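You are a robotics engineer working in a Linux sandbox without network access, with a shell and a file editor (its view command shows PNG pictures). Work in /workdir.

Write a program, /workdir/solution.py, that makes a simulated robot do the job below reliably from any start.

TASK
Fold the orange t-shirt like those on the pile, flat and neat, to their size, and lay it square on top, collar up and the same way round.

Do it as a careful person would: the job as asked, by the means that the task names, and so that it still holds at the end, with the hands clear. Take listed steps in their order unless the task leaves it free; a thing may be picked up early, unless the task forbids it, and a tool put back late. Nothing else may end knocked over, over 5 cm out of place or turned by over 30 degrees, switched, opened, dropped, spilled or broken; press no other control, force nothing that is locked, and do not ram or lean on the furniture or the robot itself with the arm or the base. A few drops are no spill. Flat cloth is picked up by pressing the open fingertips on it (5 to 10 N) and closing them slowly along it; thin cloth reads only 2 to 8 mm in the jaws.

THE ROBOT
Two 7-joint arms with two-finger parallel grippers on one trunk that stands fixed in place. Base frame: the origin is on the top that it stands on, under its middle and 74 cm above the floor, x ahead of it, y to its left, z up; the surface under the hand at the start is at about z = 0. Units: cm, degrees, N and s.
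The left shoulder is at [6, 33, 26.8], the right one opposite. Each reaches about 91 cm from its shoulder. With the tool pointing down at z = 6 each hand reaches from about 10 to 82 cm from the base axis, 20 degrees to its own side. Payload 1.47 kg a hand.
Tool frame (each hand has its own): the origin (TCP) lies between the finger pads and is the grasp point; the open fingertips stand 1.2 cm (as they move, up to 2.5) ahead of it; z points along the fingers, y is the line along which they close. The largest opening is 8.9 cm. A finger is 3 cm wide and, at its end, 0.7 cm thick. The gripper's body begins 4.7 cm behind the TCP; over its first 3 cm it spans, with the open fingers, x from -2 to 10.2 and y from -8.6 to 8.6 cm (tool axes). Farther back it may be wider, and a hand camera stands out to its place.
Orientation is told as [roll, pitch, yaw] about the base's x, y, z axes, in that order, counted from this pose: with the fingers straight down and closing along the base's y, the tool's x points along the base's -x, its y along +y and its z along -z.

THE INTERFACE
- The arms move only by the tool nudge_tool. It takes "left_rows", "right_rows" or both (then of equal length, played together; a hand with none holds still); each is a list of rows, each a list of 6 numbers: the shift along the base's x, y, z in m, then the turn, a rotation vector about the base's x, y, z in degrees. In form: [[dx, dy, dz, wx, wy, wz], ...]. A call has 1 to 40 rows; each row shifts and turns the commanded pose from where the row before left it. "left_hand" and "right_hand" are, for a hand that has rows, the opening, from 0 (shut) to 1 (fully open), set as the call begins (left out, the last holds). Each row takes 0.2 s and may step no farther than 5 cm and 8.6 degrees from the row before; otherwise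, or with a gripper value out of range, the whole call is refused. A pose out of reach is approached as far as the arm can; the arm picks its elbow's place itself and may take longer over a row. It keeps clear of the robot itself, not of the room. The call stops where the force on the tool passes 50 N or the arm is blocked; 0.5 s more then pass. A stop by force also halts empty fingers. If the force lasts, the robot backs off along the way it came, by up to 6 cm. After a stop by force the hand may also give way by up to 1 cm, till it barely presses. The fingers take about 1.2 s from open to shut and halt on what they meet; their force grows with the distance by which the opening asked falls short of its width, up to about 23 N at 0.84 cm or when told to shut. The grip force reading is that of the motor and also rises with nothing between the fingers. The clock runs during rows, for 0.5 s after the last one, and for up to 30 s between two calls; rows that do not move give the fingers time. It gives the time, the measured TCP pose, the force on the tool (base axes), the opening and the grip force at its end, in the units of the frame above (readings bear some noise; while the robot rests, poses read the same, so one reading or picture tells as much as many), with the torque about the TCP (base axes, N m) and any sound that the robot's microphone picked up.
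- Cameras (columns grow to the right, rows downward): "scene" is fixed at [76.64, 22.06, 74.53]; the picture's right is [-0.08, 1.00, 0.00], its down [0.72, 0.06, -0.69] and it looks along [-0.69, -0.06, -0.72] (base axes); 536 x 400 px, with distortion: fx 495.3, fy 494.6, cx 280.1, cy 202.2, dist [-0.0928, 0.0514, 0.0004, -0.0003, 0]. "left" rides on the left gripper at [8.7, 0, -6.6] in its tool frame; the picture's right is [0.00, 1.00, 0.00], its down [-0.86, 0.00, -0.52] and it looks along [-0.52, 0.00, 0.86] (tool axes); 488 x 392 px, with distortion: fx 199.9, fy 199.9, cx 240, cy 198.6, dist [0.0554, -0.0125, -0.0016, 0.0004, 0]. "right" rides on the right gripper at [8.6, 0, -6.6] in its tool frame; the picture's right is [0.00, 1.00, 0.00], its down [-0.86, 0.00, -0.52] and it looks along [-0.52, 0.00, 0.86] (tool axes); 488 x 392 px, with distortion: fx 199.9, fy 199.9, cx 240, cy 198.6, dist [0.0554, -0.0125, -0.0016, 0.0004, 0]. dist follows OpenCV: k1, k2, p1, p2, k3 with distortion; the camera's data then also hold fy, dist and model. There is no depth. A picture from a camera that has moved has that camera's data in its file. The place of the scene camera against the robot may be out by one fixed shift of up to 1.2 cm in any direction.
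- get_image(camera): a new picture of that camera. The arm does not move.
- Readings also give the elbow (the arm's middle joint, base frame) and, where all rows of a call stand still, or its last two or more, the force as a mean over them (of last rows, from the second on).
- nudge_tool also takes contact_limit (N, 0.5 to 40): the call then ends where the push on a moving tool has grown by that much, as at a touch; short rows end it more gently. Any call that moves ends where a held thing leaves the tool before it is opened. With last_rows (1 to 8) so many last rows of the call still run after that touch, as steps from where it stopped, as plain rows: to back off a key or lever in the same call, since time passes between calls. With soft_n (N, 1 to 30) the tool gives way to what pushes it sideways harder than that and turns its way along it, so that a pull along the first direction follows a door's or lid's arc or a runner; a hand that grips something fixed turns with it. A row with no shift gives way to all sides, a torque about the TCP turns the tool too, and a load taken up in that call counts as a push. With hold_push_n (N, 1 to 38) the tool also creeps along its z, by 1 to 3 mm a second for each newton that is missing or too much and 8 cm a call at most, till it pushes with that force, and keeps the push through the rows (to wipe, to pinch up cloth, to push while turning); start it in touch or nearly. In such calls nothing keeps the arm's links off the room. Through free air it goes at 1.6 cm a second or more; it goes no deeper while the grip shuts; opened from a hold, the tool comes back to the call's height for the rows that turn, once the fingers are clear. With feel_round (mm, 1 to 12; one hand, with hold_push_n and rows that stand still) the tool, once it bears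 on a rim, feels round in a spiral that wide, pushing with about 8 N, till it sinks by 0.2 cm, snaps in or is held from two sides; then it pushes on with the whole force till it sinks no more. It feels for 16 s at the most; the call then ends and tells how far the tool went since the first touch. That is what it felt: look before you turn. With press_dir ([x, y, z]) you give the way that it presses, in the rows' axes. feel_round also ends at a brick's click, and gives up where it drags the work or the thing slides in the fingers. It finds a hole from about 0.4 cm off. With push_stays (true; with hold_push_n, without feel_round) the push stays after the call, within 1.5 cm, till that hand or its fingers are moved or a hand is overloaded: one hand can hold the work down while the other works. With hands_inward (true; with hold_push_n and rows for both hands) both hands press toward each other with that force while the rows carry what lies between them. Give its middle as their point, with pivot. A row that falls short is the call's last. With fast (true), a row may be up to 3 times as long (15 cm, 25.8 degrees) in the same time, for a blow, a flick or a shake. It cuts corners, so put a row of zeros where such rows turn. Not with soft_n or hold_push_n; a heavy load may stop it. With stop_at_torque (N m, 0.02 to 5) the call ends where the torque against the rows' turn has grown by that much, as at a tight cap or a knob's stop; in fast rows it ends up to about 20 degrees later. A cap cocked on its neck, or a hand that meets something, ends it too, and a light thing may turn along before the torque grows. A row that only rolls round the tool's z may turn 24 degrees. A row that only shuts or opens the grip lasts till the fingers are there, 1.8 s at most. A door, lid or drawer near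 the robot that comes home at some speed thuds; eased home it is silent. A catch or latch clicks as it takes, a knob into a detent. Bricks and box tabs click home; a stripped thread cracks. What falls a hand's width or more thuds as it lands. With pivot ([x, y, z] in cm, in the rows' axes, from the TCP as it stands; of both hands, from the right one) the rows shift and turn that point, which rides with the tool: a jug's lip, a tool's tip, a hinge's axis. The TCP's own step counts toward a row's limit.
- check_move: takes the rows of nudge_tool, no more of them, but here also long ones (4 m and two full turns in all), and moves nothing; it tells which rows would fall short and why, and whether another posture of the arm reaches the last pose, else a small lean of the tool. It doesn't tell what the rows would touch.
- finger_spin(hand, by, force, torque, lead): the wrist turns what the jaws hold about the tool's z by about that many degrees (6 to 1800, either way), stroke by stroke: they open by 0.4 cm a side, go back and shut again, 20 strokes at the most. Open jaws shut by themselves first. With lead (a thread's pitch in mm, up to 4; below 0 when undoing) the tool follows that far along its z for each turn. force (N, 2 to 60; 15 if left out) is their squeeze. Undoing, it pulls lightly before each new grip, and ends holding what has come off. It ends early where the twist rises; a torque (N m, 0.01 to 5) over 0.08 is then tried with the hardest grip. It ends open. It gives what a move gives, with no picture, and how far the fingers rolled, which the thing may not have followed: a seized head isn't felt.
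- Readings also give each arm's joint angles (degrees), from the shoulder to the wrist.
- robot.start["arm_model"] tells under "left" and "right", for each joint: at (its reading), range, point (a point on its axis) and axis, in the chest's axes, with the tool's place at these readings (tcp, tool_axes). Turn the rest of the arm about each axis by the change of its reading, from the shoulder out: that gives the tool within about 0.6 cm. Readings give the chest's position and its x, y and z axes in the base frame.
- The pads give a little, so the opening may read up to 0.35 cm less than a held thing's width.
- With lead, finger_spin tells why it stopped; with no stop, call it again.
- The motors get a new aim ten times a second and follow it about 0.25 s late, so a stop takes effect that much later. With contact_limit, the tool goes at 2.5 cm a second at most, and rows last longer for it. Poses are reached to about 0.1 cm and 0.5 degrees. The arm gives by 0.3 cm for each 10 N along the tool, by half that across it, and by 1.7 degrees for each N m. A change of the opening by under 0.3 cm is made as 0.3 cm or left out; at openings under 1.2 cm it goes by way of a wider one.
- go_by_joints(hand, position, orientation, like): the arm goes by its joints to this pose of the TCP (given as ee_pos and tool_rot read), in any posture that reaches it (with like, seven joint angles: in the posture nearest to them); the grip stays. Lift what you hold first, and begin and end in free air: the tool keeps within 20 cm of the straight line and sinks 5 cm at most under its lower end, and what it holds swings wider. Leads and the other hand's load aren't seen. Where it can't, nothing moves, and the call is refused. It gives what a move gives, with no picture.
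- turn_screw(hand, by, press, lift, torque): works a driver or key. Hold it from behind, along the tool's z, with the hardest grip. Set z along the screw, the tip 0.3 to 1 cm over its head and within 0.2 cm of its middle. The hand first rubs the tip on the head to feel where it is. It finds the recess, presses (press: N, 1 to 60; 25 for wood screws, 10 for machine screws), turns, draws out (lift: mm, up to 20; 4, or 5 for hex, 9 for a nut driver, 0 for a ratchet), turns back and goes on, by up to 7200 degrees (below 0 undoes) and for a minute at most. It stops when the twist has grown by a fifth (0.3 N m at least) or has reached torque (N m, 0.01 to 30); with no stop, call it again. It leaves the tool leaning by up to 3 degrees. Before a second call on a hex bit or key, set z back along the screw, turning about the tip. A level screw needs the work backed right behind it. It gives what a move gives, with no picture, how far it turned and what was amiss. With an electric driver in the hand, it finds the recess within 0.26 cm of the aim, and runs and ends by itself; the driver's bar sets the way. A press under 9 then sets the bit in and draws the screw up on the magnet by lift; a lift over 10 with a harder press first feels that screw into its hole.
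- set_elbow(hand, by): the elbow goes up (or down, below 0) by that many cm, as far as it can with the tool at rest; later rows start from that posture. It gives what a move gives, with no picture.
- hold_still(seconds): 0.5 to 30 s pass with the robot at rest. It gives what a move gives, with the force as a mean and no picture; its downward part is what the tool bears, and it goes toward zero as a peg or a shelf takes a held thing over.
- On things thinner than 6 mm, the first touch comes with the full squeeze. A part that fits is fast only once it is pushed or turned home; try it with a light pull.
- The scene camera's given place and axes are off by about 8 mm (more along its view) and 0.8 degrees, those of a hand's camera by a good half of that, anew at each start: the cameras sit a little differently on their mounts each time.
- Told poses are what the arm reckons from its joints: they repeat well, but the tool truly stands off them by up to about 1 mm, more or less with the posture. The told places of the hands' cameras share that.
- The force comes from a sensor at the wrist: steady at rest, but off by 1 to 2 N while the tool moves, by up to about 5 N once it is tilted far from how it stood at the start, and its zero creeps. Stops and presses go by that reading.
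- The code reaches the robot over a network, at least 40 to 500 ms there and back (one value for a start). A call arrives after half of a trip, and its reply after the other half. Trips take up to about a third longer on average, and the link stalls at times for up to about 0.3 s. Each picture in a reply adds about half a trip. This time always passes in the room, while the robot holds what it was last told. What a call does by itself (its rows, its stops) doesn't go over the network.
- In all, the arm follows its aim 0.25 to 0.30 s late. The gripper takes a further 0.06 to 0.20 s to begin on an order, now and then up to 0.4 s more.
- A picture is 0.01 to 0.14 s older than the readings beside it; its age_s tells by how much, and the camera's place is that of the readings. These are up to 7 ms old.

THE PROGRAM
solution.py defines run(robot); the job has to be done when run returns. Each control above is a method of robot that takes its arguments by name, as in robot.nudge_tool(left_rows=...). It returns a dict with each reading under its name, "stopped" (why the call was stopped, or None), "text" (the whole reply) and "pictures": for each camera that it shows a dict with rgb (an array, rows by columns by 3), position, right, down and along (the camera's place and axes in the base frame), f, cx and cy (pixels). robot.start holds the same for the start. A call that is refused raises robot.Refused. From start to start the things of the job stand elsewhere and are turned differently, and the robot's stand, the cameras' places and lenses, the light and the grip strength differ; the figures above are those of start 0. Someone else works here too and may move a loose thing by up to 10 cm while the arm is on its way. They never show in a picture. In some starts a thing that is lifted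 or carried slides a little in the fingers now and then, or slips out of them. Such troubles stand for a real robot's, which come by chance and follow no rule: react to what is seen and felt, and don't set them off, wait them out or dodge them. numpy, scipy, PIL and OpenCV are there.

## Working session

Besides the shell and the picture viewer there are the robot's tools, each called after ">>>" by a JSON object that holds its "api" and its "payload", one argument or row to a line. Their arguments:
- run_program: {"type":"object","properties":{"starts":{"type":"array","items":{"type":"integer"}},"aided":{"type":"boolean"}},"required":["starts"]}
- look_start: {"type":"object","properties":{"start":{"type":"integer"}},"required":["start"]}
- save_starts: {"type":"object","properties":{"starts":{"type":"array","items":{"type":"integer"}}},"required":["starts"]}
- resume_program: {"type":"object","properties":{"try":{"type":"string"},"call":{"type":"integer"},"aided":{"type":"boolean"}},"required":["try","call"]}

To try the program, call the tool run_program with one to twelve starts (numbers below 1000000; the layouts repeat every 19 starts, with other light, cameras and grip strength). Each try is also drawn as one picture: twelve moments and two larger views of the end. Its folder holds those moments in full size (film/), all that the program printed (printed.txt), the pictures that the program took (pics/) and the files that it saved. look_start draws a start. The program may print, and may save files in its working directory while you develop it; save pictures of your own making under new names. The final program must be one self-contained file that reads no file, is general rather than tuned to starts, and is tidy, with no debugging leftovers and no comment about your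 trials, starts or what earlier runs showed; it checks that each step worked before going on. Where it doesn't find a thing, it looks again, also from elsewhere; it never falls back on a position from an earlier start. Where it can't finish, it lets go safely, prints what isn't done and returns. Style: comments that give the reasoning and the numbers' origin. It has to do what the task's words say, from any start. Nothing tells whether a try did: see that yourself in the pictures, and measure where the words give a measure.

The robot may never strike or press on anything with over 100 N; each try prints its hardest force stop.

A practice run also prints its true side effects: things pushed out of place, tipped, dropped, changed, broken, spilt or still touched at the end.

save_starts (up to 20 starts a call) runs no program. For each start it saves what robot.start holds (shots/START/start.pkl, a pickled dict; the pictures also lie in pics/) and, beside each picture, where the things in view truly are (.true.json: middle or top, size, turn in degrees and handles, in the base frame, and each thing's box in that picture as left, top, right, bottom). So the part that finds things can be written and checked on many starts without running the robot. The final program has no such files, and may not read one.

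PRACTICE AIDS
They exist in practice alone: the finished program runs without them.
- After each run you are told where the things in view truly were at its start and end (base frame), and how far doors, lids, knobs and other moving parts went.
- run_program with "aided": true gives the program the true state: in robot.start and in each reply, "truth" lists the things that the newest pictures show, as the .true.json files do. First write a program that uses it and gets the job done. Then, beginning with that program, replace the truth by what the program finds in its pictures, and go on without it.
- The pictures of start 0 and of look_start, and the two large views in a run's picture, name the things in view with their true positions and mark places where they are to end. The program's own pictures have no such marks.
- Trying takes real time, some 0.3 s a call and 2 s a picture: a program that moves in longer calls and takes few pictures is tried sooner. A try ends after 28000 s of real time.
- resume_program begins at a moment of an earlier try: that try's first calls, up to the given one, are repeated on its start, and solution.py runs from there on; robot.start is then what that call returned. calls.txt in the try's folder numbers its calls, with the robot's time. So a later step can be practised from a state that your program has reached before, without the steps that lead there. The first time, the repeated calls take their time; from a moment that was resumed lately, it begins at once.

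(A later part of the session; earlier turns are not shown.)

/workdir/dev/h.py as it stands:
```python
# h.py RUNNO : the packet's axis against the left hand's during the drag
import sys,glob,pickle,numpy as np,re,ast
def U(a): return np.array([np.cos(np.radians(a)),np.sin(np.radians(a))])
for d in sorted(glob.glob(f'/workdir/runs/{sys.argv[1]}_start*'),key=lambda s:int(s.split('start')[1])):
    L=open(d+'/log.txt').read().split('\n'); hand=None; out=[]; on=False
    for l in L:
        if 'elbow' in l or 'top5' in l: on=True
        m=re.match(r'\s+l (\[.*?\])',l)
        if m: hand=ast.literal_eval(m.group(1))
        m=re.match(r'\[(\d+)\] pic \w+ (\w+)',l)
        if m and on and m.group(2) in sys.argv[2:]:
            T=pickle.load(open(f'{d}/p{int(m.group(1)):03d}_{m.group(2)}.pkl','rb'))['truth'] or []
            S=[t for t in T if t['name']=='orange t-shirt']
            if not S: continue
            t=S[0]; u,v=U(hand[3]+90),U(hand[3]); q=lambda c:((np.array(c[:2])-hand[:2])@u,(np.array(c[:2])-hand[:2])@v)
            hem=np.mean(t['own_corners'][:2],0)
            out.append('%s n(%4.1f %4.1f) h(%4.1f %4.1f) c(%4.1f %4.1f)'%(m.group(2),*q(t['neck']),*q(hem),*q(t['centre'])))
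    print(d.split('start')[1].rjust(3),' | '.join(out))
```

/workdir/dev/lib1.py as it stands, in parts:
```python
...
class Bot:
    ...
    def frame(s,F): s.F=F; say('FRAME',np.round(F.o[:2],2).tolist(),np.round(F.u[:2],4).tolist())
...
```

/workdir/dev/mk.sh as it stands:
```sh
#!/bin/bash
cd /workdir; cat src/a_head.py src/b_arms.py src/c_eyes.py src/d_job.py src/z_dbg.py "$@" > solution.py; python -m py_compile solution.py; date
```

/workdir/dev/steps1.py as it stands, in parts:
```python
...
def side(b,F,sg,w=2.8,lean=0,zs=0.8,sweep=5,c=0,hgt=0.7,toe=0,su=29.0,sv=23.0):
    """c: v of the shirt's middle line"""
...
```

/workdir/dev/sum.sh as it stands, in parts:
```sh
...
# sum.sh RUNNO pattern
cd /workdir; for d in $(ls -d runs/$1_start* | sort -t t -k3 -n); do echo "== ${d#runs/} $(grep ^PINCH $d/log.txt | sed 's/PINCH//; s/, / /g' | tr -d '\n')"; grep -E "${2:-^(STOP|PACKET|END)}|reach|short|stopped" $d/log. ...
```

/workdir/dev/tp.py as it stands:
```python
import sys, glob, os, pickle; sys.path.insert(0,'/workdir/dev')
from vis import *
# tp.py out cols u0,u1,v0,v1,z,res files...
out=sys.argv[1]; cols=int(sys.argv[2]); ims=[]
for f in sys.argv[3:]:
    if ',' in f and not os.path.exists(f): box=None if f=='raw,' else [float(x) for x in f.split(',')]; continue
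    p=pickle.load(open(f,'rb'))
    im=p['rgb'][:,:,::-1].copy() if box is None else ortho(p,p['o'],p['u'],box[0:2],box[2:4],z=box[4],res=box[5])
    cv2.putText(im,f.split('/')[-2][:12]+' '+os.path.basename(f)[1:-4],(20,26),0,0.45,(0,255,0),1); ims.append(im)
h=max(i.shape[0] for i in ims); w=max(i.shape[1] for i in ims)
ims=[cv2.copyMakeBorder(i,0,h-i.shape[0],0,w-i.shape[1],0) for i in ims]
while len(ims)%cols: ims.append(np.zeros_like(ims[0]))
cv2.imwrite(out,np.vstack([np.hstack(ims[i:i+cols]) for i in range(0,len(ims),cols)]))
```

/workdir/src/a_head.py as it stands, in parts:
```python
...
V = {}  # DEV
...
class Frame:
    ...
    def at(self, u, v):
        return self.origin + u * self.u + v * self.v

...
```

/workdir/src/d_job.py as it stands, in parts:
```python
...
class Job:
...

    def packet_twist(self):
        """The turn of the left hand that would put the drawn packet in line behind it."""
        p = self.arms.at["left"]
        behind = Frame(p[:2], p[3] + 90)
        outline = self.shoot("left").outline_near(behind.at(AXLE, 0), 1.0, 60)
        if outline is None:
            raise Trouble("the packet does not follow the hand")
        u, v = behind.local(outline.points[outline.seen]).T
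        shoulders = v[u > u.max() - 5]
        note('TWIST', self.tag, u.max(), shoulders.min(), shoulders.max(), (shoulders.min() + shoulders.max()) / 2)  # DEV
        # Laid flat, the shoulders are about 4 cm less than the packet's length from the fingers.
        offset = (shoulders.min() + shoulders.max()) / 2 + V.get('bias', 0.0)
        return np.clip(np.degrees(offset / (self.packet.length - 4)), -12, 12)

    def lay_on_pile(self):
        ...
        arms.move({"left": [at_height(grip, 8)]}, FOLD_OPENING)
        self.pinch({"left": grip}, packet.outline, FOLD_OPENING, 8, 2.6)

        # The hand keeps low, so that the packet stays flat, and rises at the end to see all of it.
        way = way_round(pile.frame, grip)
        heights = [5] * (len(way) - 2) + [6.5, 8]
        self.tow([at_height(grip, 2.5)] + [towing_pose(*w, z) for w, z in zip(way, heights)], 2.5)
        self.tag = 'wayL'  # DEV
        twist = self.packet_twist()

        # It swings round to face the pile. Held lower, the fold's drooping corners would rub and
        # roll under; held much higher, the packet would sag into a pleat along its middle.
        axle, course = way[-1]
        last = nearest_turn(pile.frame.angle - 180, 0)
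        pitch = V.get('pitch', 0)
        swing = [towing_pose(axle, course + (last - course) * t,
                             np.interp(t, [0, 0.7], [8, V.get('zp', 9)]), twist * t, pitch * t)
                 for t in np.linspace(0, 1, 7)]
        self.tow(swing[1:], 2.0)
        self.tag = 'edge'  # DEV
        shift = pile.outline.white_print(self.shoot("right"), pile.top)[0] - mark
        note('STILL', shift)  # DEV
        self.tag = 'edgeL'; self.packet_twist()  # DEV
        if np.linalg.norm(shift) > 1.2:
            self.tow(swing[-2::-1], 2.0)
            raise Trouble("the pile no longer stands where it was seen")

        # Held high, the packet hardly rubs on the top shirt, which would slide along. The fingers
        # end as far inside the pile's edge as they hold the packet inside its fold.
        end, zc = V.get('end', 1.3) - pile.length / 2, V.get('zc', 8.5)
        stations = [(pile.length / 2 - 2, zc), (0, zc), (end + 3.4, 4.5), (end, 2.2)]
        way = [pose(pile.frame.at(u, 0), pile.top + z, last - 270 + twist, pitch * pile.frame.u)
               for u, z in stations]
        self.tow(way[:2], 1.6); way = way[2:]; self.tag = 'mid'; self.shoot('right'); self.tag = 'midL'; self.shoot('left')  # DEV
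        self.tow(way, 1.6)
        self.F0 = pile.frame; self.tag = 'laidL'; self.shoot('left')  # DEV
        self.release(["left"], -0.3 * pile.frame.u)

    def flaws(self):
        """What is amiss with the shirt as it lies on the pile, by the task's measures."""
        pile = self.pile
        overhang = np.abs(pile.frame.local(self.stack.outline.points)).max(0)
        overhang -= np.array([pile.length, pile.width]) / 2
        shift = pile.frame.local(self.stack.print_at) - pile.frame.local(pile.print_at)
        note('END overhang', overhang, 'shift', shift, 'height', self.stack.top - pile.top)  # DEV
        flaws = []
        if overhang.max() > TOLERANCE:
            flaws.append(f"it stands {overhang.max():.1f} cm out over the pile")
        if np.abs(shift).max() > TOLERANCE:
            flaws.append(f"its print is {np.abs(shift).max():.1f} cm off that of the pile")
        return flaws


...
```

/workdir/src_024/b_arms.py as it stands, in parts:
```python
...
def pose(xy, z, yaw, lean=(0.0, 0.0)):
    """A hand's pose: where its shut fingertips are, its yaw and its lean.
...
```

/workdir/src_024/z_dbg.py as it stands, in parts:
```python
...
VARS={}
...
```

```bash
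cd /workdir; cp -r src src_027; python dev/g.py 027 end; python dev/pin3.py 027 | cut -c1-125; python dev/tp.py tmp/b.png 6 -13,13,-13,13,7.5,0.09 runs/027_start{190,194,197,207,199,202,193,196,205,200,203,198}/*_end.pkl
```

```text
 190 end   a 124 c ( -1.3   0.5) neck (  9.4   1.5) hem (  6.8  -3.3) (  7.1   4.0) cor (  8.6  -7.9) (  7.7   9.9) ( -8.6  -8.1) (-10.1   7.5) top 9.9
 193 end   a 116 c ( -0.7   0.8) neck (  9.2   1.3) hem (  9.0  -2.0) (  8.0   5.6) cor (  9.0  -7.2) (  7.4  10.1) ( -8.7  -7.4) ( -9.5   8.1) top 9.4
 194 end   a 109 c ( -1.3   0.4) neck (  8.5  -0.2) hem (  6.5  -4.7) (  7.5   3.5) cor (  8.2  -8.0) (  8.0   8.4) ( -8.0  -5.2) ( -9.1   8.3) top 10.3
 196 end   a 104 c ( -0.7   0.0) neck (  9.2   0.2) hem (  8.5  -3.8) (  8.8   4.0) cor (  8.2  -8.9) (  8.3   8.7) ( -9.1  -7.9) ( -8.8   8.0) top 9.3
 197 end   a 155 c ( -0.5   0.4) neck (  9.7   0.1) hem (  8.4  -3.3) (  8.4   4.8) cor (  8.9  -7.9) (  8.7   8.9) ( -8.2  -7.0) ( -9.0   8.3) top 9.4
 198 end   a 125 c ( -0.8   0.9) neck (  9.5   2.9) hem (  7.8  -4.4) (  7.4   4.3) cor (  9.4  -6.5) (  8.1  10.6) ( -8.2  -8.1) (-10.1   7.7) top 9.6
 199 end   a 147 c ( -1.1   0.9) neck (  9.0   2.0) hem (  7.8  -2.5) (  7.4   5.2) cor (  9.1  -6.5) (  7.8  10.3) ( -8.4  -7.2) (-10.0   8.3) top 10.1
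 200 end   a 116 c ( -0.5   0.4) neck ( 10.2   0.5) hem (  8.0  -3.3) (  7.3   5.2) cor (  9.7  -7.8) (  9.2   9.0) ( -8.5  -7.4) ( -9.1   7.3) top 10.0
 202 end   a 145 c ( -0.7   0.5) neck (  9.5  -0.1) hem (  8.9  -2.8) (  8.2   4.2) cor (  8.2  -8.3) (  8.8   8.2) ( -7.1  -6.8) ( -9.0   7.7) top 10.1
 203 end   a 167 c ( -0.9   0.2) neck (  9.0   0.5) hem (  9.0  -3.3) (  8.4   4.3) cor (  8.6  -8.6) (  7.6   9.2) ( -8.4  -7.8) ( -9.8   7.7) top 9.6
 205 end   a 167 c ( -0.6   0.5) neck (  9.5   2.5) hem (  8.5  -2.4) (  7.5   7.3) cor (  9.9  -6.2) (  7.5  10.6) ( -7.7  -8.2) ( -9.7   7.4) top 9.8
 207 end   a 143 c ( -1.0   0.6) neck (  8.7   0.3) hem (  9.1  -2.5) (  8.5   5.4) cor (  9.2  -6.8) (  7.5   9.8) ( -8.3  -7.2) ( -9.6   8.1) top 9.8
027 190  l: side 1.5 in 1.4>1.4 z 0.7>0.7 w 0.57 g 28 | r: side 1.7 in 1.3>1.5 z 0.6>0.6 w 0.68 g 16 top 3.5
027 193  l: side 1.6 in 1.4>1.3 z 0.7>0.9 w 0.55 g 25 | r: side 1.9 in 1.4>1.5 z 0.6>0.8 w 0.61 g 25 top 3.2
027 194  l: side 1.9 in 1.3>1.3 z 0.8>0.9 w 0.57 g 28 | r: side 1.8 in 1.3>1.5 z 0.6>0.8 w 0.57 g 28 top 3.5
027 196  l: side 1.6 in 1.4>1.3 z 0.7>0.8 w 0.59 g 28 | r: side 1.9 in 1.4>1.6 z 0.6>0.7 w 0.59 g 28 top 4.9
027 197  l: side 1.9 in 1.4>1.3 z 0.7>0.8 w 0.67 g 27 | r: side 1.9 in 1.4>1.4 z 0.6>0.8 w 0.64 g 28 top 3.4
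027 198  l: side 1.8 in 1.3>1.3 z 0.6>0.7 w 0.60 g 28 | r: side 2.0 in 1.4>1.5 z 0.5>0.7 w 0.60 g 28 top 3.4
027 199  l: side 1.8 in 1.3>1.3 z 0.7>0.7 w 0.48 g 28 | r: side 1.8 in 1.3>1.5 z 0.5>0.7 w 0.64 g 28 top 3.5
027 200  l: side 1.8 in 1.4>1.3 z 0.7>0.9 w 0.60 g 28 | r: side 1.7 in 1.5>1.5 z 0.5>0.7 w 0.72 g 28 top 4.2
027 202  l: side 1.8 in 1.3>1.4 z 0.7>0.9 w 0.61 g 24 | r: side 1.9 in 1.4>1.6 z 0.5>0.8 w 0.64 g 24 top 3.4
027 203  l: side 1.9 in 1.4>1.4 z 0.8>0.8 w 0.64 g 28 | r: side 2.1 in 1.3>1.4 z 0.5>0.6 w 0.64 g 28 top 3.8
027 205  l: side 1.7 in 1.4>1.2 z 0.7>0.9 w 0.71 g 26 | r: side 1.9 in 1.4>1.6 z 0.5>0.6 w 0.76 g 15 top 4.4
027 207  l: side 1.8 in 1.5>1.3 z 0.8>0.8 w 0.84 g 20 | r: side 2.1 in 1.4>1.5 z 0.5>0.6 w 0.60 g 20 top 4.8
```

View /workdir/tmp/b.png

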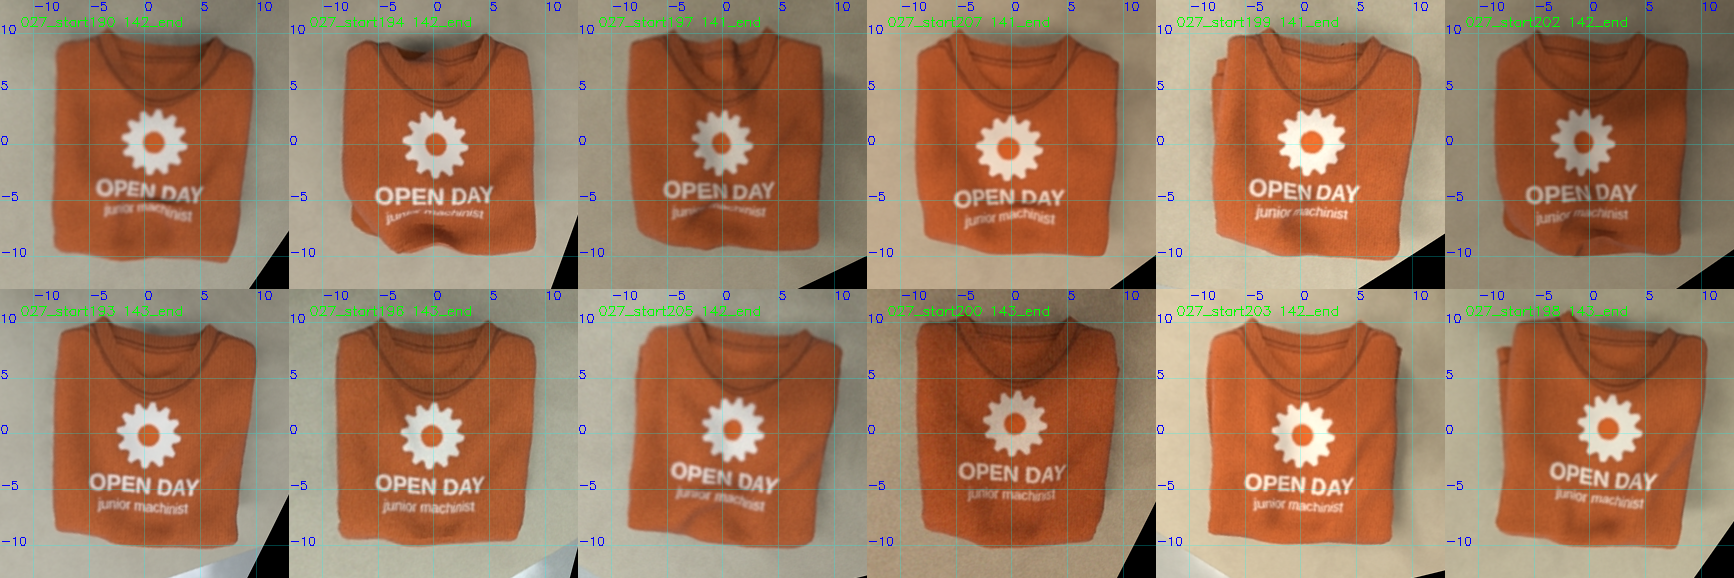

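```bash
cd /workdir; for s in 190 194 197 207 199 202 193 196 205 200 203 198; do echo "$s $(grep -E '^(TWIST|END|PACKET top5)' runs/027_start$s/log.txt | sed 's/PACKET top5.*size//; s/TWIST//; s/overhang//' | tr '\n' '|' | cut -c1-220)"; done; python dev/h.py 027 hover wayL edgeL midL laidL | sed 's/ c([^)]*)//g'; python dev/tp.py tmp/a.png 6 raw, runs/027_start{193,196,205,200,203,198}/*_wayL.pkl runs/027_start{193,196,205,200,203,198}/*_edgeL.pkl runs/027_start{193,196,205,200,203,198}/*_midL.pkl runs/027_start{193,196,205,200,203,198}/*_laidL.pkl; python -c "
import cv2; i=cv2.imread('/workdir/tmp/a.png'); cv2.imwrite('/workdir/tmp/a.png',cv2.resize(i,None,fx=0.62,fy=0.62,interpolation=cv2.INTER_AREA))"
```

```text
190  17.82 21.15 fill 0.91 print [-0.52, 0.23] 28.31999969482422| wayL 15.82 -6.6 11.72 2.56| edgeL 12.79 -4.51 13.95 4.72|END  [0.86, 0.96] shift [1.13, 0.49] height 2.78|
194  19.29 20.9 fill 0.87 print [-1.33, 0.04] 29.989999771118164| wayL 15.26 -9.4 10.12 0.36| edgeL 13.16 -4.86 10.98 3.06|END  [0.08, -0.08] shift [0.44, -0.32] height 3.7|
197  18.55 20.92 fill 0.91 print [-1.06, -0.53] 31.75| wayL 16.16 -8.6 10.74 1.07| edgeL 14.68 -4.86 11.37 3.25|END  [0.93, 0.36] shift [0.88, -0.21] height 2.97|
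207  18.53 20.07 fill 0.89 print [-1.13, -0.49] 27.350000381469727| wayL 15.65 -7.37 11.86 2.24| edgeL 13.4 -3.8 14.02 5.11|END  [0.65, 0.9] shift [0.15, -0.21] height 2.47|
199  18.55 21.01 fill 0.9 print [-1.03, -0.47] 32.779998779296875| wayL 15.6 -7.26 12.58 2.66| edgeL 12.15 -3.3 14.37 5.54|END  [0.74, 1.88] shift [0.75, 0.52] height 3.04|
202  18.36 20.84 fill 0.9 print [-0.91, -0.6] 28.100000381469727| wayL 16.08 -8.59 10.35 0.88| edgeL 14.73 -4.65 11.53 3.44|END  [0.4, 0.02] shift [0.81, -0.66] height 3.36|
193  18.11 20.52 fill 0.91 print [-0.98, -0.36] 29.200000762939453| wayL 15.4 -8.26 10.71 1.22| edgeL 14.07 -4.0 12.63 4.32|END  [0.91, 1.38] shift [0.41, 0.24] height 2.71|
196  18.0 20.06 fill 0.92 print [-1.01, -0.21] 26.760000228881836| wayL 15.46 -7.74 11.8 2.03| edgeL 13.05 -6.46 12.88 3.21|END  [0.81, 0.7] shift [0.36, -0.19] height 2.37|
205  18.48 20.79 fill 0.89 print [-0.46, -0.55] 25.559999465942383| wayL 16.04 -6.87 11.83 2.48| edgeL 13.4 -5.25 11.56 3.15|END  [0.96, 1.88] shift [1.17, 0.51] height 2.6|
200  18.54 21.18 fill 0.9 print [-0.61, -0.29] 29.079999923706055| wayL 16.31 -8.49 9.87 0.69| edgeL 14.56 -5.44 12.13 3.34|END  [1.31, 0.95] shift [1.57, 0.07] height 2.51|
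203  17.79 20.35 fill 0.9 print [-0.81, -0.37] 26.700000762939453| wayL 15.23 -8.59 9.55 0.48| edgeL 13.38 -5.99 11.71 2.86|END  [0.77, 0.21] shift [0.33, -0.03] height 2.26|
198  18.27 21.53 fill 0.9 print [-0.87, 0.32] 32.2400016784668| wayL 16.6 -7.02 11.92 2.45| edgeL 13.73 -5.07 12.89 3.91|END  [1.13, 1.87] shift [0.82, 1.51] height 2.67|
190 hover n(18.5  0.6) h(15.2  0.3) | wayL n(14.6  3.5) h(11.2  2.6) | edgeL n(12.5  4.3) h( 8.3  4.6) | midL n(13.1  4.3) h(11.5  2.8) | laidL n(17.5  4.1) h(15.3  2.6)
193 hover n(18.0 -0.5) h(16.5  0.3) | wayL n(14.6  0.6) h(13.3  1.0) | edgeL n(11.9  1.8) h(10.3  3.2) | midL n(12.3  2.2) h(12.0  2.5) | laidL n(17.3  2.3) h(16.6  2.8)
194 hover n(18.2  0.8) h(15.3  0.2) | wayL n(14.4  1.4) h(11.6  0.2) | edgeL n(12.5  1.4) h( 8.4  2.3) | midL n(14.2  0.1) h(12.5 -0.5) | laidL n(17.1 -0.2) h(15.2 -0.5)
196 hover n(17.8 -0.3) h(16.4 -0.2) | wayL n(14.2  1.6) h(12.9  1.6) | edgeL n(11.7  3.3) h(10.1  3.2) | midL n(12.1  2.1) h(12.2  2.1) | laidL n(17.3  2.4) h(16.7  2.3)
197 hover n(18.5 -0.5) h(16.1  0.4) | wayL n(15.6  0.2) h(13.4  0.8) | edgeL n(12.6  0.5) h(10.1  2.5) | midL n(14.9  1.5) h(12.9  1.7) | laidL n(18.0  1.2) h(16.8  1.7)
198 hover n(18.7  0.5) h(15.7 -0.8) | wayL n(15.4  3.1) h(12.4  1.3) | edgeL n(12.0  5.4) h( 9.1  3.2) | midL n(12.5  4.9) h(12.1  1.8) | laidL n(17.4  5.2) h(16.0  2.1)
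199 hover n(18.4 -0.0) h(15.8 -0.2) | wayL n(14.1  2.5) h(11.7  1.9) | edgeL n(11.7  4.6) h( 8.6  4.7) | midL n(11.5  4.0) h(11.9  3.3) | laidL n(16.8  4.6) h(15.6  3.7)
200 hover n(18.7 -0.5) h(15.4  0.5) | wayL n(15.6  0.4) h(12.2  1.1) | edgeL n(12.3  0.2) h( 9.2  3.0) | midL n(12.7  1.0) h(11.6  1.4) | laidL n(18.5  1.4) h(15.9  1.6)
202 hover n(18.3 -0.2) h(15.9  0.1) | wayL n(15.1  0.8) h(13.0  0.7) | edgeL n(12.4  0.9) h(10.1  2.3) | midL n(14.4  1.1) h(13.0  1.8) | laidL n(17.5  0.8) h(16.5  1.5)
203 hover n(17.8 -0.4) h(16.4 -0.3) | wayL n(14.6 -0.0) h(13.6  0.0) | edgeL n(11.8  0.7) h(10.5  1.3) | midL n(12.4  0.9) h(12.3  0.9) | laidL n(17.3  1.0) h(16.9  1.0)
205 hover n(18.3 -1.0) h(15.2  1.0) | wayL n(15.0  2.7) h(12.2  3.8) | edgeL n(12.0  4.9) h( 8.6  5.7) | midL n(12.4  4.6) h(11.1  4.1) | laidL n(17.1  5.0) h(15.6  4.7)
207 hover n(17.2 -1.1) h(16.4  0.7) | wayL n(13.9  0.8) h(13.2  2.2) | edgeL n(11.5  2.3) h(10.3  4.3) | midL n(12.5  2.4) h(12.0  3.2) | laidL n(16.9  2.6) h(16.8  3.7)
```

View /workdir/tmp/a.png

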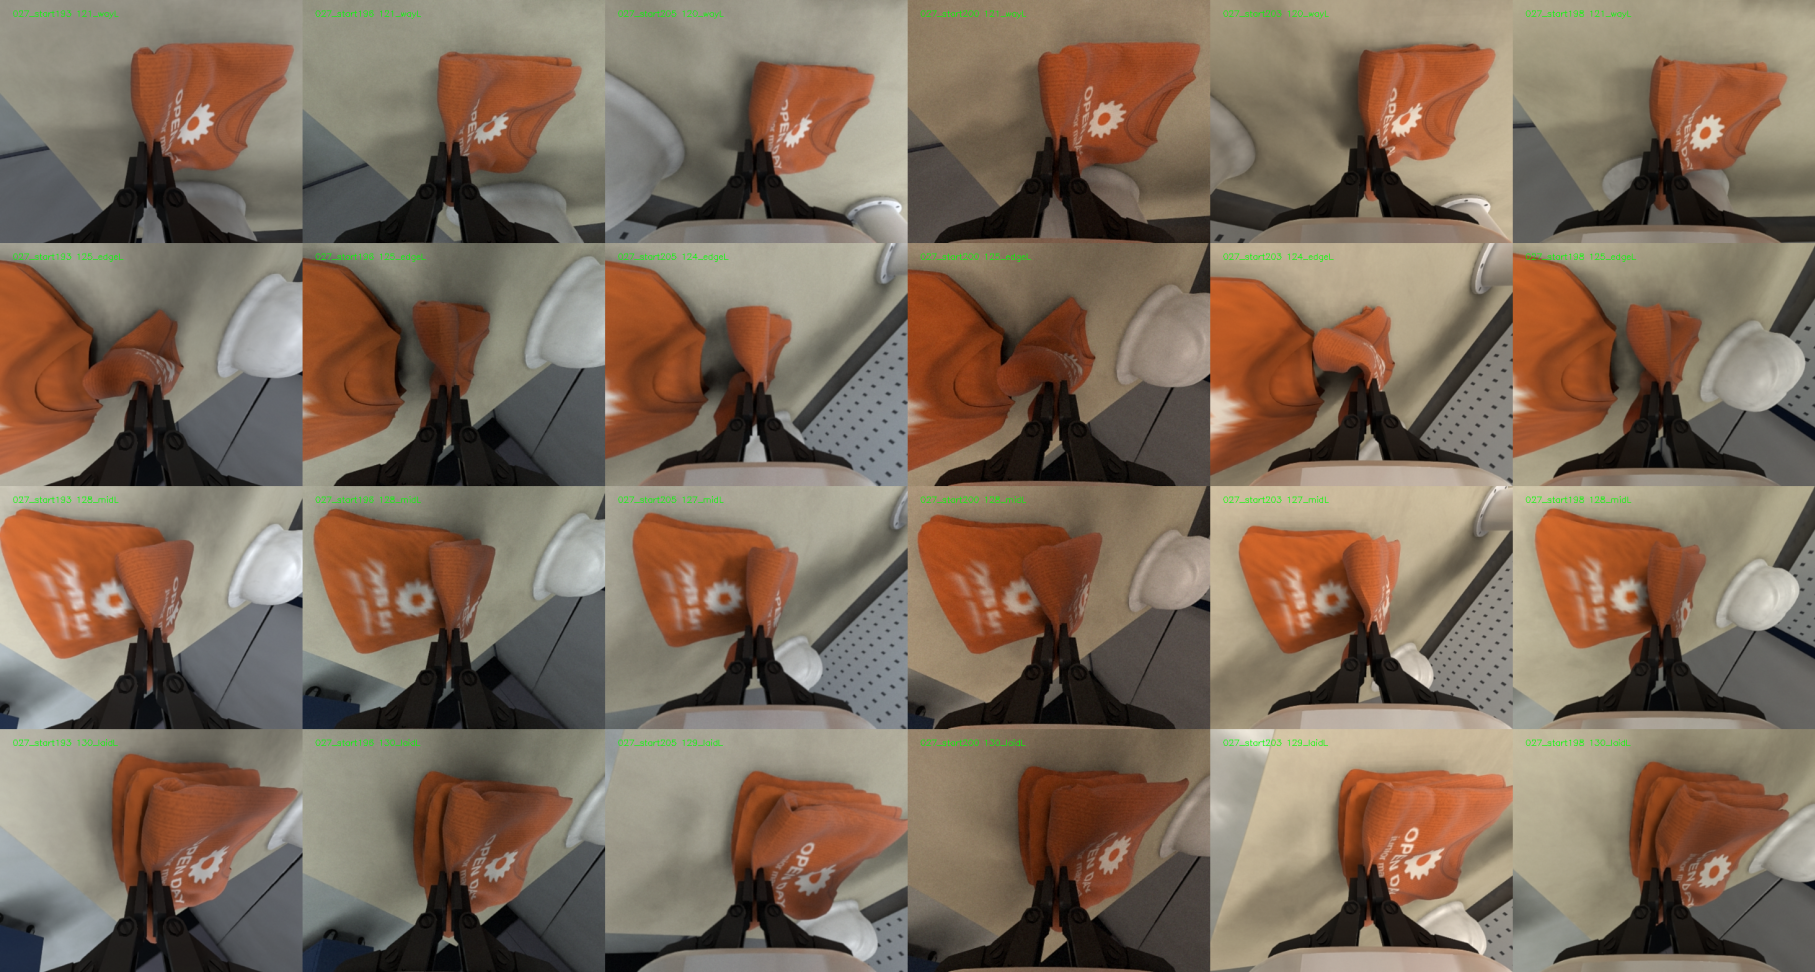

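```bash
cd /workdir; python - <<'EOF'
p='src/d_job.py'; s=open(p).read()
def rep(a,b):
    global s
    assert s.count(a)==1,(s.count(a),a)
    s=s.replace(a,b)
rep('''    def packet_twist(self):
        """The turn of the left hand that would put the drawn packet in line behind it."""''','''    def packet_skew(self):
        """How far the shoulders of the drawn packet lie to the side of the left hand's track."""''')
rep('''        # Laid flat, the shoulders are about 4 cm less than the packet's length from the fingers.
        offset = (shoulders.min() + shoulders.max()) / 2 + V.get('bias', 0.0)
        return np.clip(np.degrees(offset / (self.packet.length - 4)), -12, 12)
''','''        return np.clip((shoulders.min() + shoulders.max()) / 2, -3.0, 3.0)
''')
rep('''        twist = self.packet_twist()
''','''        skew = self.packet_skew()
        # Each cm at the shoulders, 16 cm behind the fingers, is 3.5 degrees. The cloth follows a
        # turn of the hand only in part, so it gets half as much again, and a track to the side.
        twist = V.get('gain', 1.5) * 3.5 * skew
''')
rep("self.tag = 'edgeL'; self.packet_twist()","self.tag = 'edgeL'; self.packet_skew()")
rep('''        pitch = V.get('pitch', 0)
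''','''        pitch = V.get('pitch', 30)
''')
rep("V.get('zp', 9)","V.get('zp', 10)")
rep('''        stations = [(pile.length / 2 - 2, zc), (0, zc), (end + 3.4, 4.5), (end, 2.2)]
        way = [pose(pile.frame.at(u, 0), pile.top + z, last - 270 + twist, pitch * pile.frame.u)
               for u, z in stations]
''','''        stations = [(pile.length / 2 - 2, 1, zc), (0, 1, zc), (end + 3.4, 0.5, 4.5), (end, 0.2, 2.2)]
        way = [pose(pile.frame.at(u, -V.get('aside', 0.6) * v * skew), pile.top + z, last - 270 + twist,
                    pitch * pile.frame.u) for u, v, z in stations]
''')
open(p,'w').write(s)
EOF
cat > tmp/r.py <<'EOF'
for k in (0,9,8,15,3,17): VARS[k]=dict(gain=1.5,aside=0.6)
for k in (4,7,12,1,2,14): VARS[k]=dict(gain=1.5,aside=0.6)
EOF
dev/mk.sh tmp/r.py; python -c "
print([209+k for k in (4,7,12,1,2,14,5,11)])"
```

```text
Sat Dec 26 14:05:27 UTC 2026
[213, 216, 221, 210, 211, 223, 214, 220]
```

>>> {"api": "run_program", "payload": {
  "starts": [190,199,198,205,213,216,221,210,211,223,214,220],
  "aided": true
}}

```text
start 190: the program ran to its end; ended at 246 s after 146 calls; force stops 0; side effects: none; picture: runs/028_start190/film.png
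truly, at the start (base frame, cm): orange t-shirt middle [30.0, 15.9, 0.2], its own corners (two of the hem, then the upper outer ends) [[55.3, 13.5, 0.2], [35.2, -8.9, 0.3], [7.1, 5.6, 0.3], [37.8, 39.8, 0.3]], the middle of its top edge [16.6, 28.0, 0.2], 100% lying open; folded orange t-shirt middle [65.9, 45.1, 5.1], turned 34.0 degrees; folded orange t-shirt middle [65.8, 45.6, 3.0], turned 35.0 degrees; folded orange t-shirt middle [65.8, 44.7, 1.0], turned 33.0 degrees; hard hat middle [46.7, 87.7, 7.0], turned 125.0 degrees
truly, at the end (base frame, cm): orange t-shirt middle [66.2, 44.2, 7.3], its own corners (two of the hem, then the upper outer ends) [[57.9, 48.6, 6.9], [63.9, 53.3, 6.9], [61.4, 44.2, 7.0], [68.3, 48.9, 8.0]], the middle of its top edge [60.6, 53.0, 6.3], 29% lying open; folded orange t-shirt middle [65.9, 45.1, 5.1], turned 34.0 degrees; folded orange t-shirt middle [65.8, 45.6, 3.0], turned 35.0 degrees; folded orange t-shirt middle [65.8, 44.7, 1.0], turned 33.0 degrees
The shirt lies folded on the pile.

start 199: the program ran to its end; ended at 263 s after 145 calls; force stops 0; side effects: none; picture: runs/028_start199/film.png
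truly, at the start (base frame, cm): orange t-shirt middle [32.3, 13.0, 0.2], its own corners (two of the hem, then the upper outer ends) [[57.6, 10.1, 0.2], [37.1, -11.9, 0.3], [9.2, 3.1, 0.3], [40.6, 36.8, 0.3]], the middle of its top edge [19.1, 25.3, 0.2], 100% lying open; folded orange t-shirt middle [64.7, 41.3, 5.1], turned 57.0 degrees; folded orange t-shirt middle [64.1, 41.5, 3.0], turned 58.0 degrees; folded orange t-shirt middle [64.3, 40.7, 1.0], turned 56.0 degrees
truly, at the end (base frame, cm): orange t-shirt middle [65.6, 41.0, 7.5], its own corners (two of the hem, then the upper outer ends) [[55.3, 43.6, 6.9], [59.9, 50.6, 6.9], [61.0, 38.9, 7.3], [66.9, 45.8, 8.1]], the middle of its top edge [58.1, 46.2, 7.8], 26% lying open; folded orange t-shirt middle [64.7, 41.3, 5.1], turned 57.0 degrees; folded orange t-shirt middle [64.1, 41.5, 3.0], turned 58.0 degrees; folded orange t-shirt middle [64.3, 40.7, 1.0], turned 56.0 degrees
The shirt lies folded on the pile.

start 198: the program ran to its end; ended at 238 s after 126 calls; force stops 0; side effects: none; picture: runs/028_start198/film.png
truly, at the start (base frame, cm): orange t-shirt middle [34.3, 15.1, 0.2], its own corners (two of the hem, then the upper outer ends) [[59.2, 10.4, 0.2], [37.2, -10.1, 0.3], [10.5, 6.8, 0.3], [44.2, 38.2, 0.3]], the middle of its top edge [22.0, 28.3, 0.2], 100% lying open; folded orange t-shirt middle [65.7, 46.2, 5.1], turned 35.0 degrees; folded orange t-shirt middle [65.5, 46.8, 3.0], turned 37.0 degrees; folded orange t-shirt middle [65.5, 45.9, 1.0], turned 34.0 degrees
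truly, at the end (base frame, cm): orange t-shirt middle [40.0, 14.7, 0.8], its own corners (two of the hem, then the upper outer ends) [[54.5, 0.7, -0.6], [51.9, 1.3, 1.6], [38.8, 29.8, 0.8], [30.8, 16.7, 1.7]], the middle of its top edge [26.6, 26.1, 0.2], 44% lying open; folded orange t-shirt middle [65.7, 46.2, 5.1], turned 35.0 degrees; folded orange t-shirt middle [65.5, 46.8, 3.0], turned 37.0 degrees; folded orange t-shirt middle [65.5, 45.9, 1.0], turned 34.0 degrees
Trouble: a pinch caught no cloth.
Trouble: a pinch caught no cloth.
Trouble: a pinch caught no cloth.
Trouble: a pinch caught no cloth.
Not done: the shirt is not folded in half, turned collar up, laid on the pile.

start 205: the program ran to its end; ended at 228 s after 145 calls; force stops 0; side effects: none; picture: runs/028_start205/film.png
truly, at the start (base frame, cm): orange t-shirt middle [29.2, 11.5, 0.2], its own corners (two of the hem, then the upper outer ends) [[54.5, 9.2, 0.2], [34.5, -13.4, 0.3], [6.4, 1.0, 0.3], [36.9, 35.4, 0.3]], the middle of its top edge [15.7, 23.5, 0.2], 100% lying open; folded orange t-shirt middle [62.2, 41.4, 5.1], turned 77.0 degrees; folded orange t-shirt middle [62.1, 41.8, 3.0], turned 78.0 degrees; folded orange t-shirt middle [62.4, 41.1, 1.0], turned 75.0 degrees; hard hat middle [43.1, 84.2, 7.0], turned 125.0 degrees
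truly, at the end (base frame, cm): orange t-shirt middle [63.1, 41.6, 7.3], its own corners (two of the hem, then the upper outer ends) [[53.2, 41.4, 7.0], [55.3, 47.9, 6.9], [60.7, 37.9, 7.0], [62.7, 45.6, 7.6]], the middle of its top edge [53.6, 44.9, 6.4], 28% lying open; folded orange t-shirt middle [62.2, 41.4, 5.1], turned 77.0 degrees; folded orange t-shirt middle [62.1, 41.8, 3.0], turned 78.0 degrees; folded orange t-shirt middle [62.4, 41.1, 1.0], turned 75.0 degrees
The shirt lies folded on the pile.

start 213: the program ran to its end; ended at 274 s after 146 calls; force stops 0; side effects: none; picture: runs/028_start213/film.png
truly, at the start (base frame, cm): orange t-shirt middle [30.1, 12.8, 0.2], its own corners (two of the hem, then the upper outer ends) [[54.5, 5.7, 0.2], [30.6, -12.6, 0.3], [5.7, 6.9, 0.3], [42.3, 34.9, 0.3]], the middle of its top edge [19.2, 27.1, 0.2], 100% lying open; folded orange t-shirt middle [59.7, 40.7, 5.1], turned 19.0 degrees; folded orange t-shirt middle [60.0, 41.0, 3.0], turned 20.0 degrees; folded orange t-shirt middle [59.7, 40.2, 1.0], turned 17.0 degrees
truly, at the end (base frame, cm): orange t-shirt middle [60.1, 39.7, 7.6], its own corners (two of the hem, then the upper outer ends) [[53.4, 47.7, 6.8], [61.4, 49.5, 6.9], [55.2, 40.8, 8.4], [63.2, 43.1, 7.4]], the middle of its top edge [57.1, 49.1, 6.6], 28% lying open; folded orange t-shirt middle [59.7, 40.7, 5.1], turned 19.0 degrees; folded orange t-shirt middle [60.0, 41.0, 3.0], turned 20.0 degrees; folded orange t-shirt middle [59.7, 40.2, 1.0], turned 17.0 degrees
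The shirt lies folded on the pile.

start 216: the program ran to its end; ended at 251 s after 161 calls; force stops 0; side effects: none; picture: runs/028_start216/film.png
truly, at the start (base frame, cm): orange t-shirt middle [31.2, 16.9, 0.2], its own corners (two of the hem, then the upper outer ends) [[56.6, 17.8, 0.2], [39.6, -7.1, 0.3], [9.9, 3.6, 0.3], [35.9, 41.6, 0.3]], the middle of its top edge [16.3, 27.1, 0.2], 100% lying open; folded orange t-shirt middle [63.0, 44.6, 5.1], turned 65.0 degrees; folded orange t-shirt middle [62.4, 44.7, 3.0], turned 66.0 degrees; folded orange t-shirt middle [62.7, 44.0, 1.0], turned 64.0 degrees
truly, at the end (base frame, cm): orange t-shirt middle [63.8, 44.4, 7.5], its own corners (two of the hem, then the upper outer ends) [[54.2, 44.6, 6.9], [57.5, 51.0, 6.8], [59.4, 41.6, 7.6], [62.8, 49.6, 7.8]], the middle of its top edge [54.8, 49.5, 8.4], 27% lying open; folded orange t-shirt middle [63.1, 44.6, 5.1], turned 65.0 degrees; folded orange t-shirt middle [62.4, 44.7, 3.0], turned 66.0 degrees; folded orange t-shirt middle [62.7, 44.0, 1.0], turned 64.0 degrees
Trouble: a pinch did not take all plies of the fold.
The shirt lies folded on the pile.

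start 221: the program ran to its end; ended at 231 s after 146 calls; force stops 0; side effects: none; picture: runs/028_start221/film.png
truly, at the start (base frame, cm): orange t-shirt middle [33.0, 12.6, 0.2], its own corners (two of the hem, then the upper outer ends) [[58.2, 8.6, 0.2], [36.7, -12.5, 0.3], [9.5, 3.7, 0.3], [42.3, 36.0, 0.3]], the middle of its top edge [20.4, 25.5, 0.2], 100% lying open; folded orange t-shirt middle [65.0, 47.5, 5.1], turned 55.0 degrees; folded orange t-shirt middle [64.4, 47.7, 3.0], turned 57.0 degrees; folded orange t-shirt middle [64.5, 46.9, 1.0], turned 54.0 degrees
truly, at the end (base frame, cm): orange t-shirt middle [66.1, 46.7, 7.8], its own corners (two of the hem, then the upper outer ends) [[57.4, 47.9, 7.9], [60.2, 52.1, 7.3], [63.4, 44.3, 8.5], [66.5, 50.4, 8.1]], the middle of its top edge [57.8, 52.5, 6.3], 26% lying open; folded orange t-shirt middle [65.0, 47.5, 5.1], turned 55.0 degrees; folded orange t-shirt middle [64.4, 47.7, 3.0], turned 57.0 degrees; folded orange t-shirt middle [64.5, 46.9, 1.0], turned 54.0 degrees
The shirt lies folded on the pile.

start 210: the program ran to its end; ended at 261 s after 162 calls; force stops 0; side effects: none; picture: runs/028_start210/film.png
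truly, at the start (base frame, cm): orange t-shirt middle [30.2, 14.2, 0.2], its own corners (two of the hem, then the upper outer ends) [[55.7, 13.8, 0.2], [37.4, -10.2, 0.3], [8.2, 2.1, 0.3], [36.2, 38.7, 0.3]], the middle of its top edge [15.9, 25.2, 0.2], 100% lying open; folded orange t-shirt middle [66.7, 46.0, 5.1], turned 20.0 degrees; folded orange t-shirt middle [67.0, 46.4, 3.0], turned 21.0 degrees; folded orange t-shirt middle [66.7, 45.6, 1.0], turned 18.0 degrees; hard hat middle [46.6, 87.7, 7.0], turned 125.0 degrees
truly, at the end (base frame, cm): orange t-shirt middle [66.8, 45.2, 7.3], its own corners (two of the hem, then the upper outer ends) [[60.3, 52.5, 7.0], [68.0, 55.1, 6.8], [61.9, 46.0, 7.1], [70.1, 49.7, 8.1]], the middle of its top edge [63.6, 54.9, 6.4], 28% lying open; folded orange t-shirt middle [66.7, 46.0, 5.1], turned 20.0 degrees; folded orange t-shirt middle [67.0, 46.4, 3.0], turned 21.0 degrees; folded orange t-shirt middle [66.7, 45.6, 1.0], turned 18.0 degrees
Trouble: a pinch did not take all plies of the fold.
The shirt lies folded on the pile.

start 211: the program ran to its end; ended at 231 s after 146 calls; force stops 0; side effects: none; picture: runs/028_start211/film.png
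truly, at the start (base frame, cm): orange t-shirt middle [30.4, 15.2, 0.2], its own corners (two of the hem, then the upper outer ends) [[55.8, 13.8, 0.2], [36.6, -9.4, 0.3], [7.9, 3.9, 0.3], [37.2, 39.4, 0.3]], the middle of its top edge [16.5, 26.7, 0.2], 100% lying open; folded orange t-shirt middle [63.5, 45.1, 5.1], turned 43.0 degrees; folded orange t-shirt middle [63.2, 45.7, 3.0], turned 44.0 degrees; folded orange t-shirt middle [63.2, 44.8, 1.0], turned 42.0 degrees
truly, at the end (base frame, cm): orange t-shirt middle [63.8, 45.0, 7.5], its own corners (two of the hem, then the upper outer ends) [[53.9, 47.6, 6.9], [60.6, 54.8, 6.8], [59.2, 44.2, 7.5], [65.1, 49.6, 7.8]], the middle of its top edge [56.9, 52.1, 6.3], 28% lying open; folded orange t-shirt middle [63.5, 45.1, 5.1], turned 43.0 degrees; folded orange t-shirt middle [63.2, 45.7, 3.0], turned 44.0 degrees; folded orange t-shirt middle [63.2, 44.8, 1.0], turned 42.0 degrees
The shirt lies folded on the pile.

start 223: the program ran to its end; ended at 286 s after 145 calls; force stops 0; side effects: none; picture: runs/028_start223/film.png
truly, at the start (base frame, cm): orange t-shirt middle [31.1, 13.8, 0.2], its own corners (two of the hem, then the upper outer ends) [[56.3, 10.4, 0.2], [35.3, -11.2, 0.3], [7.8, 4.4, 0.3], [39.9, 37.4, 0.3]], the middle of its top edge [18.2, 26.4, 0.2], 100% lying open; folded orange t-shirt middle [64.6, 44.4, 5.1], turned 56.0 degrees; folded orange t-shirt middle [64.0, 44.6, 3.0], turned 57.0 degrees; folded orange t-shirt middle [64.2, 43.9, 1.0], turned 54.0 degrees
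truly, at the end (base frame, cm): orange t-shirt middle [65.1, 44.6, 7.2], its own corners (two of the hem, then the upper outer ends) [[56.1, 47.8, 7.0], [60.5, 53.6, 6.8], [60.2, 42.6, 7.1], [65.9, 49.3, 8.3]], the middle of its top edge [56.6, 50.0, 6.5], 28% lying open; folded orange t-shirt middle [64.6, 44.4, 5.1], turned 56.0 degrees; folded orange t-shirt middle [64.0, 44.6, 3.0], turned 57.0 degrees; folded orange t-shirt middle [64.2, 43.9, 1.0], turned 54.0 degrees
The shirt lies folded on the pile.

start 214: the program ran to its end; ended at 250 s after 146 calls; force stops 0; side effects: none; picture: runs/028_start214/film.png
truly, at the start (base frame, cm): orange t-shirt middle [33.1, 20.1, 0.2], its own corners (two of the hem, then the upper outer ends) [[58.2, 16.2, 0.2], [36.9, -5.1, 0.3], [9.7, 11.0, 0.3], [42.3, 43.5, 0.3]], the middle of its top edge [20.4, 32.8, 0.2], 100% lying open; folded orange t-shirt middle [61.8, 43.8, 5.1], turned 17.0 degrees; folded orange t-shirt middle [62.2, 44.2, 3.0], turned 18.0 degrees; folded orange t-shirt middle [61.9, 43.3, 1.0], turned 16.0 degrees
truly, at the end (base frame, cm): orange t-shirt middle [62.0, 43.0, 7.7], its own corners (two of the hem, then the upper outer ends) [[55.3, 49.9, 7.5], [62.9, 53.4, 6.8], [57.2, 43.5, 8.0], [64.8, 46.8, 7.4]], the middle of its top edge [57.7, 51.9, 7.2], 26% lying open; folded orange t-shirt middle [61.8, 43.8, 5.1], turned 17.0 degrees; folded orange t-shirt middle [62.2, 44.2, 3.0], turned 18.0 degrees; folded orange t-shirt middle [61.9, 43.3, 1.0], turned 16.0 degrees
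The shirt lies folded on the pile.

start 220: the program ran to its end; ended at 242 s after 146 calls; force stops 0; side effects: none; picture: runs/028_start220/film.png
truly, at the start (base frame, cm): orange t-shirt middle [30.8, 15.2, 0.2], its own corners (two of the hem, then the upper outer ends) [[56.1, 12.8, 0.2], [36.1, -9.6, 0.3], [7.9, 4.8, 0.3], [38.6, 39.2, 0.3]], the middle of its top edge [17.4, 27.2, 0.2], 100% lying open; folded orange t-shirt middle [64.2, 40.9, 5.1], turned 18.0 degrees; folded orange t-shirt middle [64.6, 41.2, 3.0], turned 19.0 degrees; folded orange t-shirt middle [64.3, 40.5, 1.0], turned 16.0 degrees
truly, at the end (base frame, cm): orange t-shirt middle [64.7, 40.2, 7.6], its own corners (two of the hem, then the upper outer ends) [[57.2, 46.5, 7.2], [65.0, 49.8, 6.7], [60.0, 40.7, 7.9], [67.7, 43.2, 7.5]], the middle of its top edge [61.4, 49.4, 6.3], 27% lying open; folded orange t-shirt middle [64.2, 40.9, 5.1], turned 18.0 degrees; folded orange t-shirt middle [64.6, 41.2, 3.0], turned 19.0 degrees; folded orange t-shirt middle [64.3, 40.5, 1.0], turned 16.0 degrees
The shirt lies folded on the pile.
```

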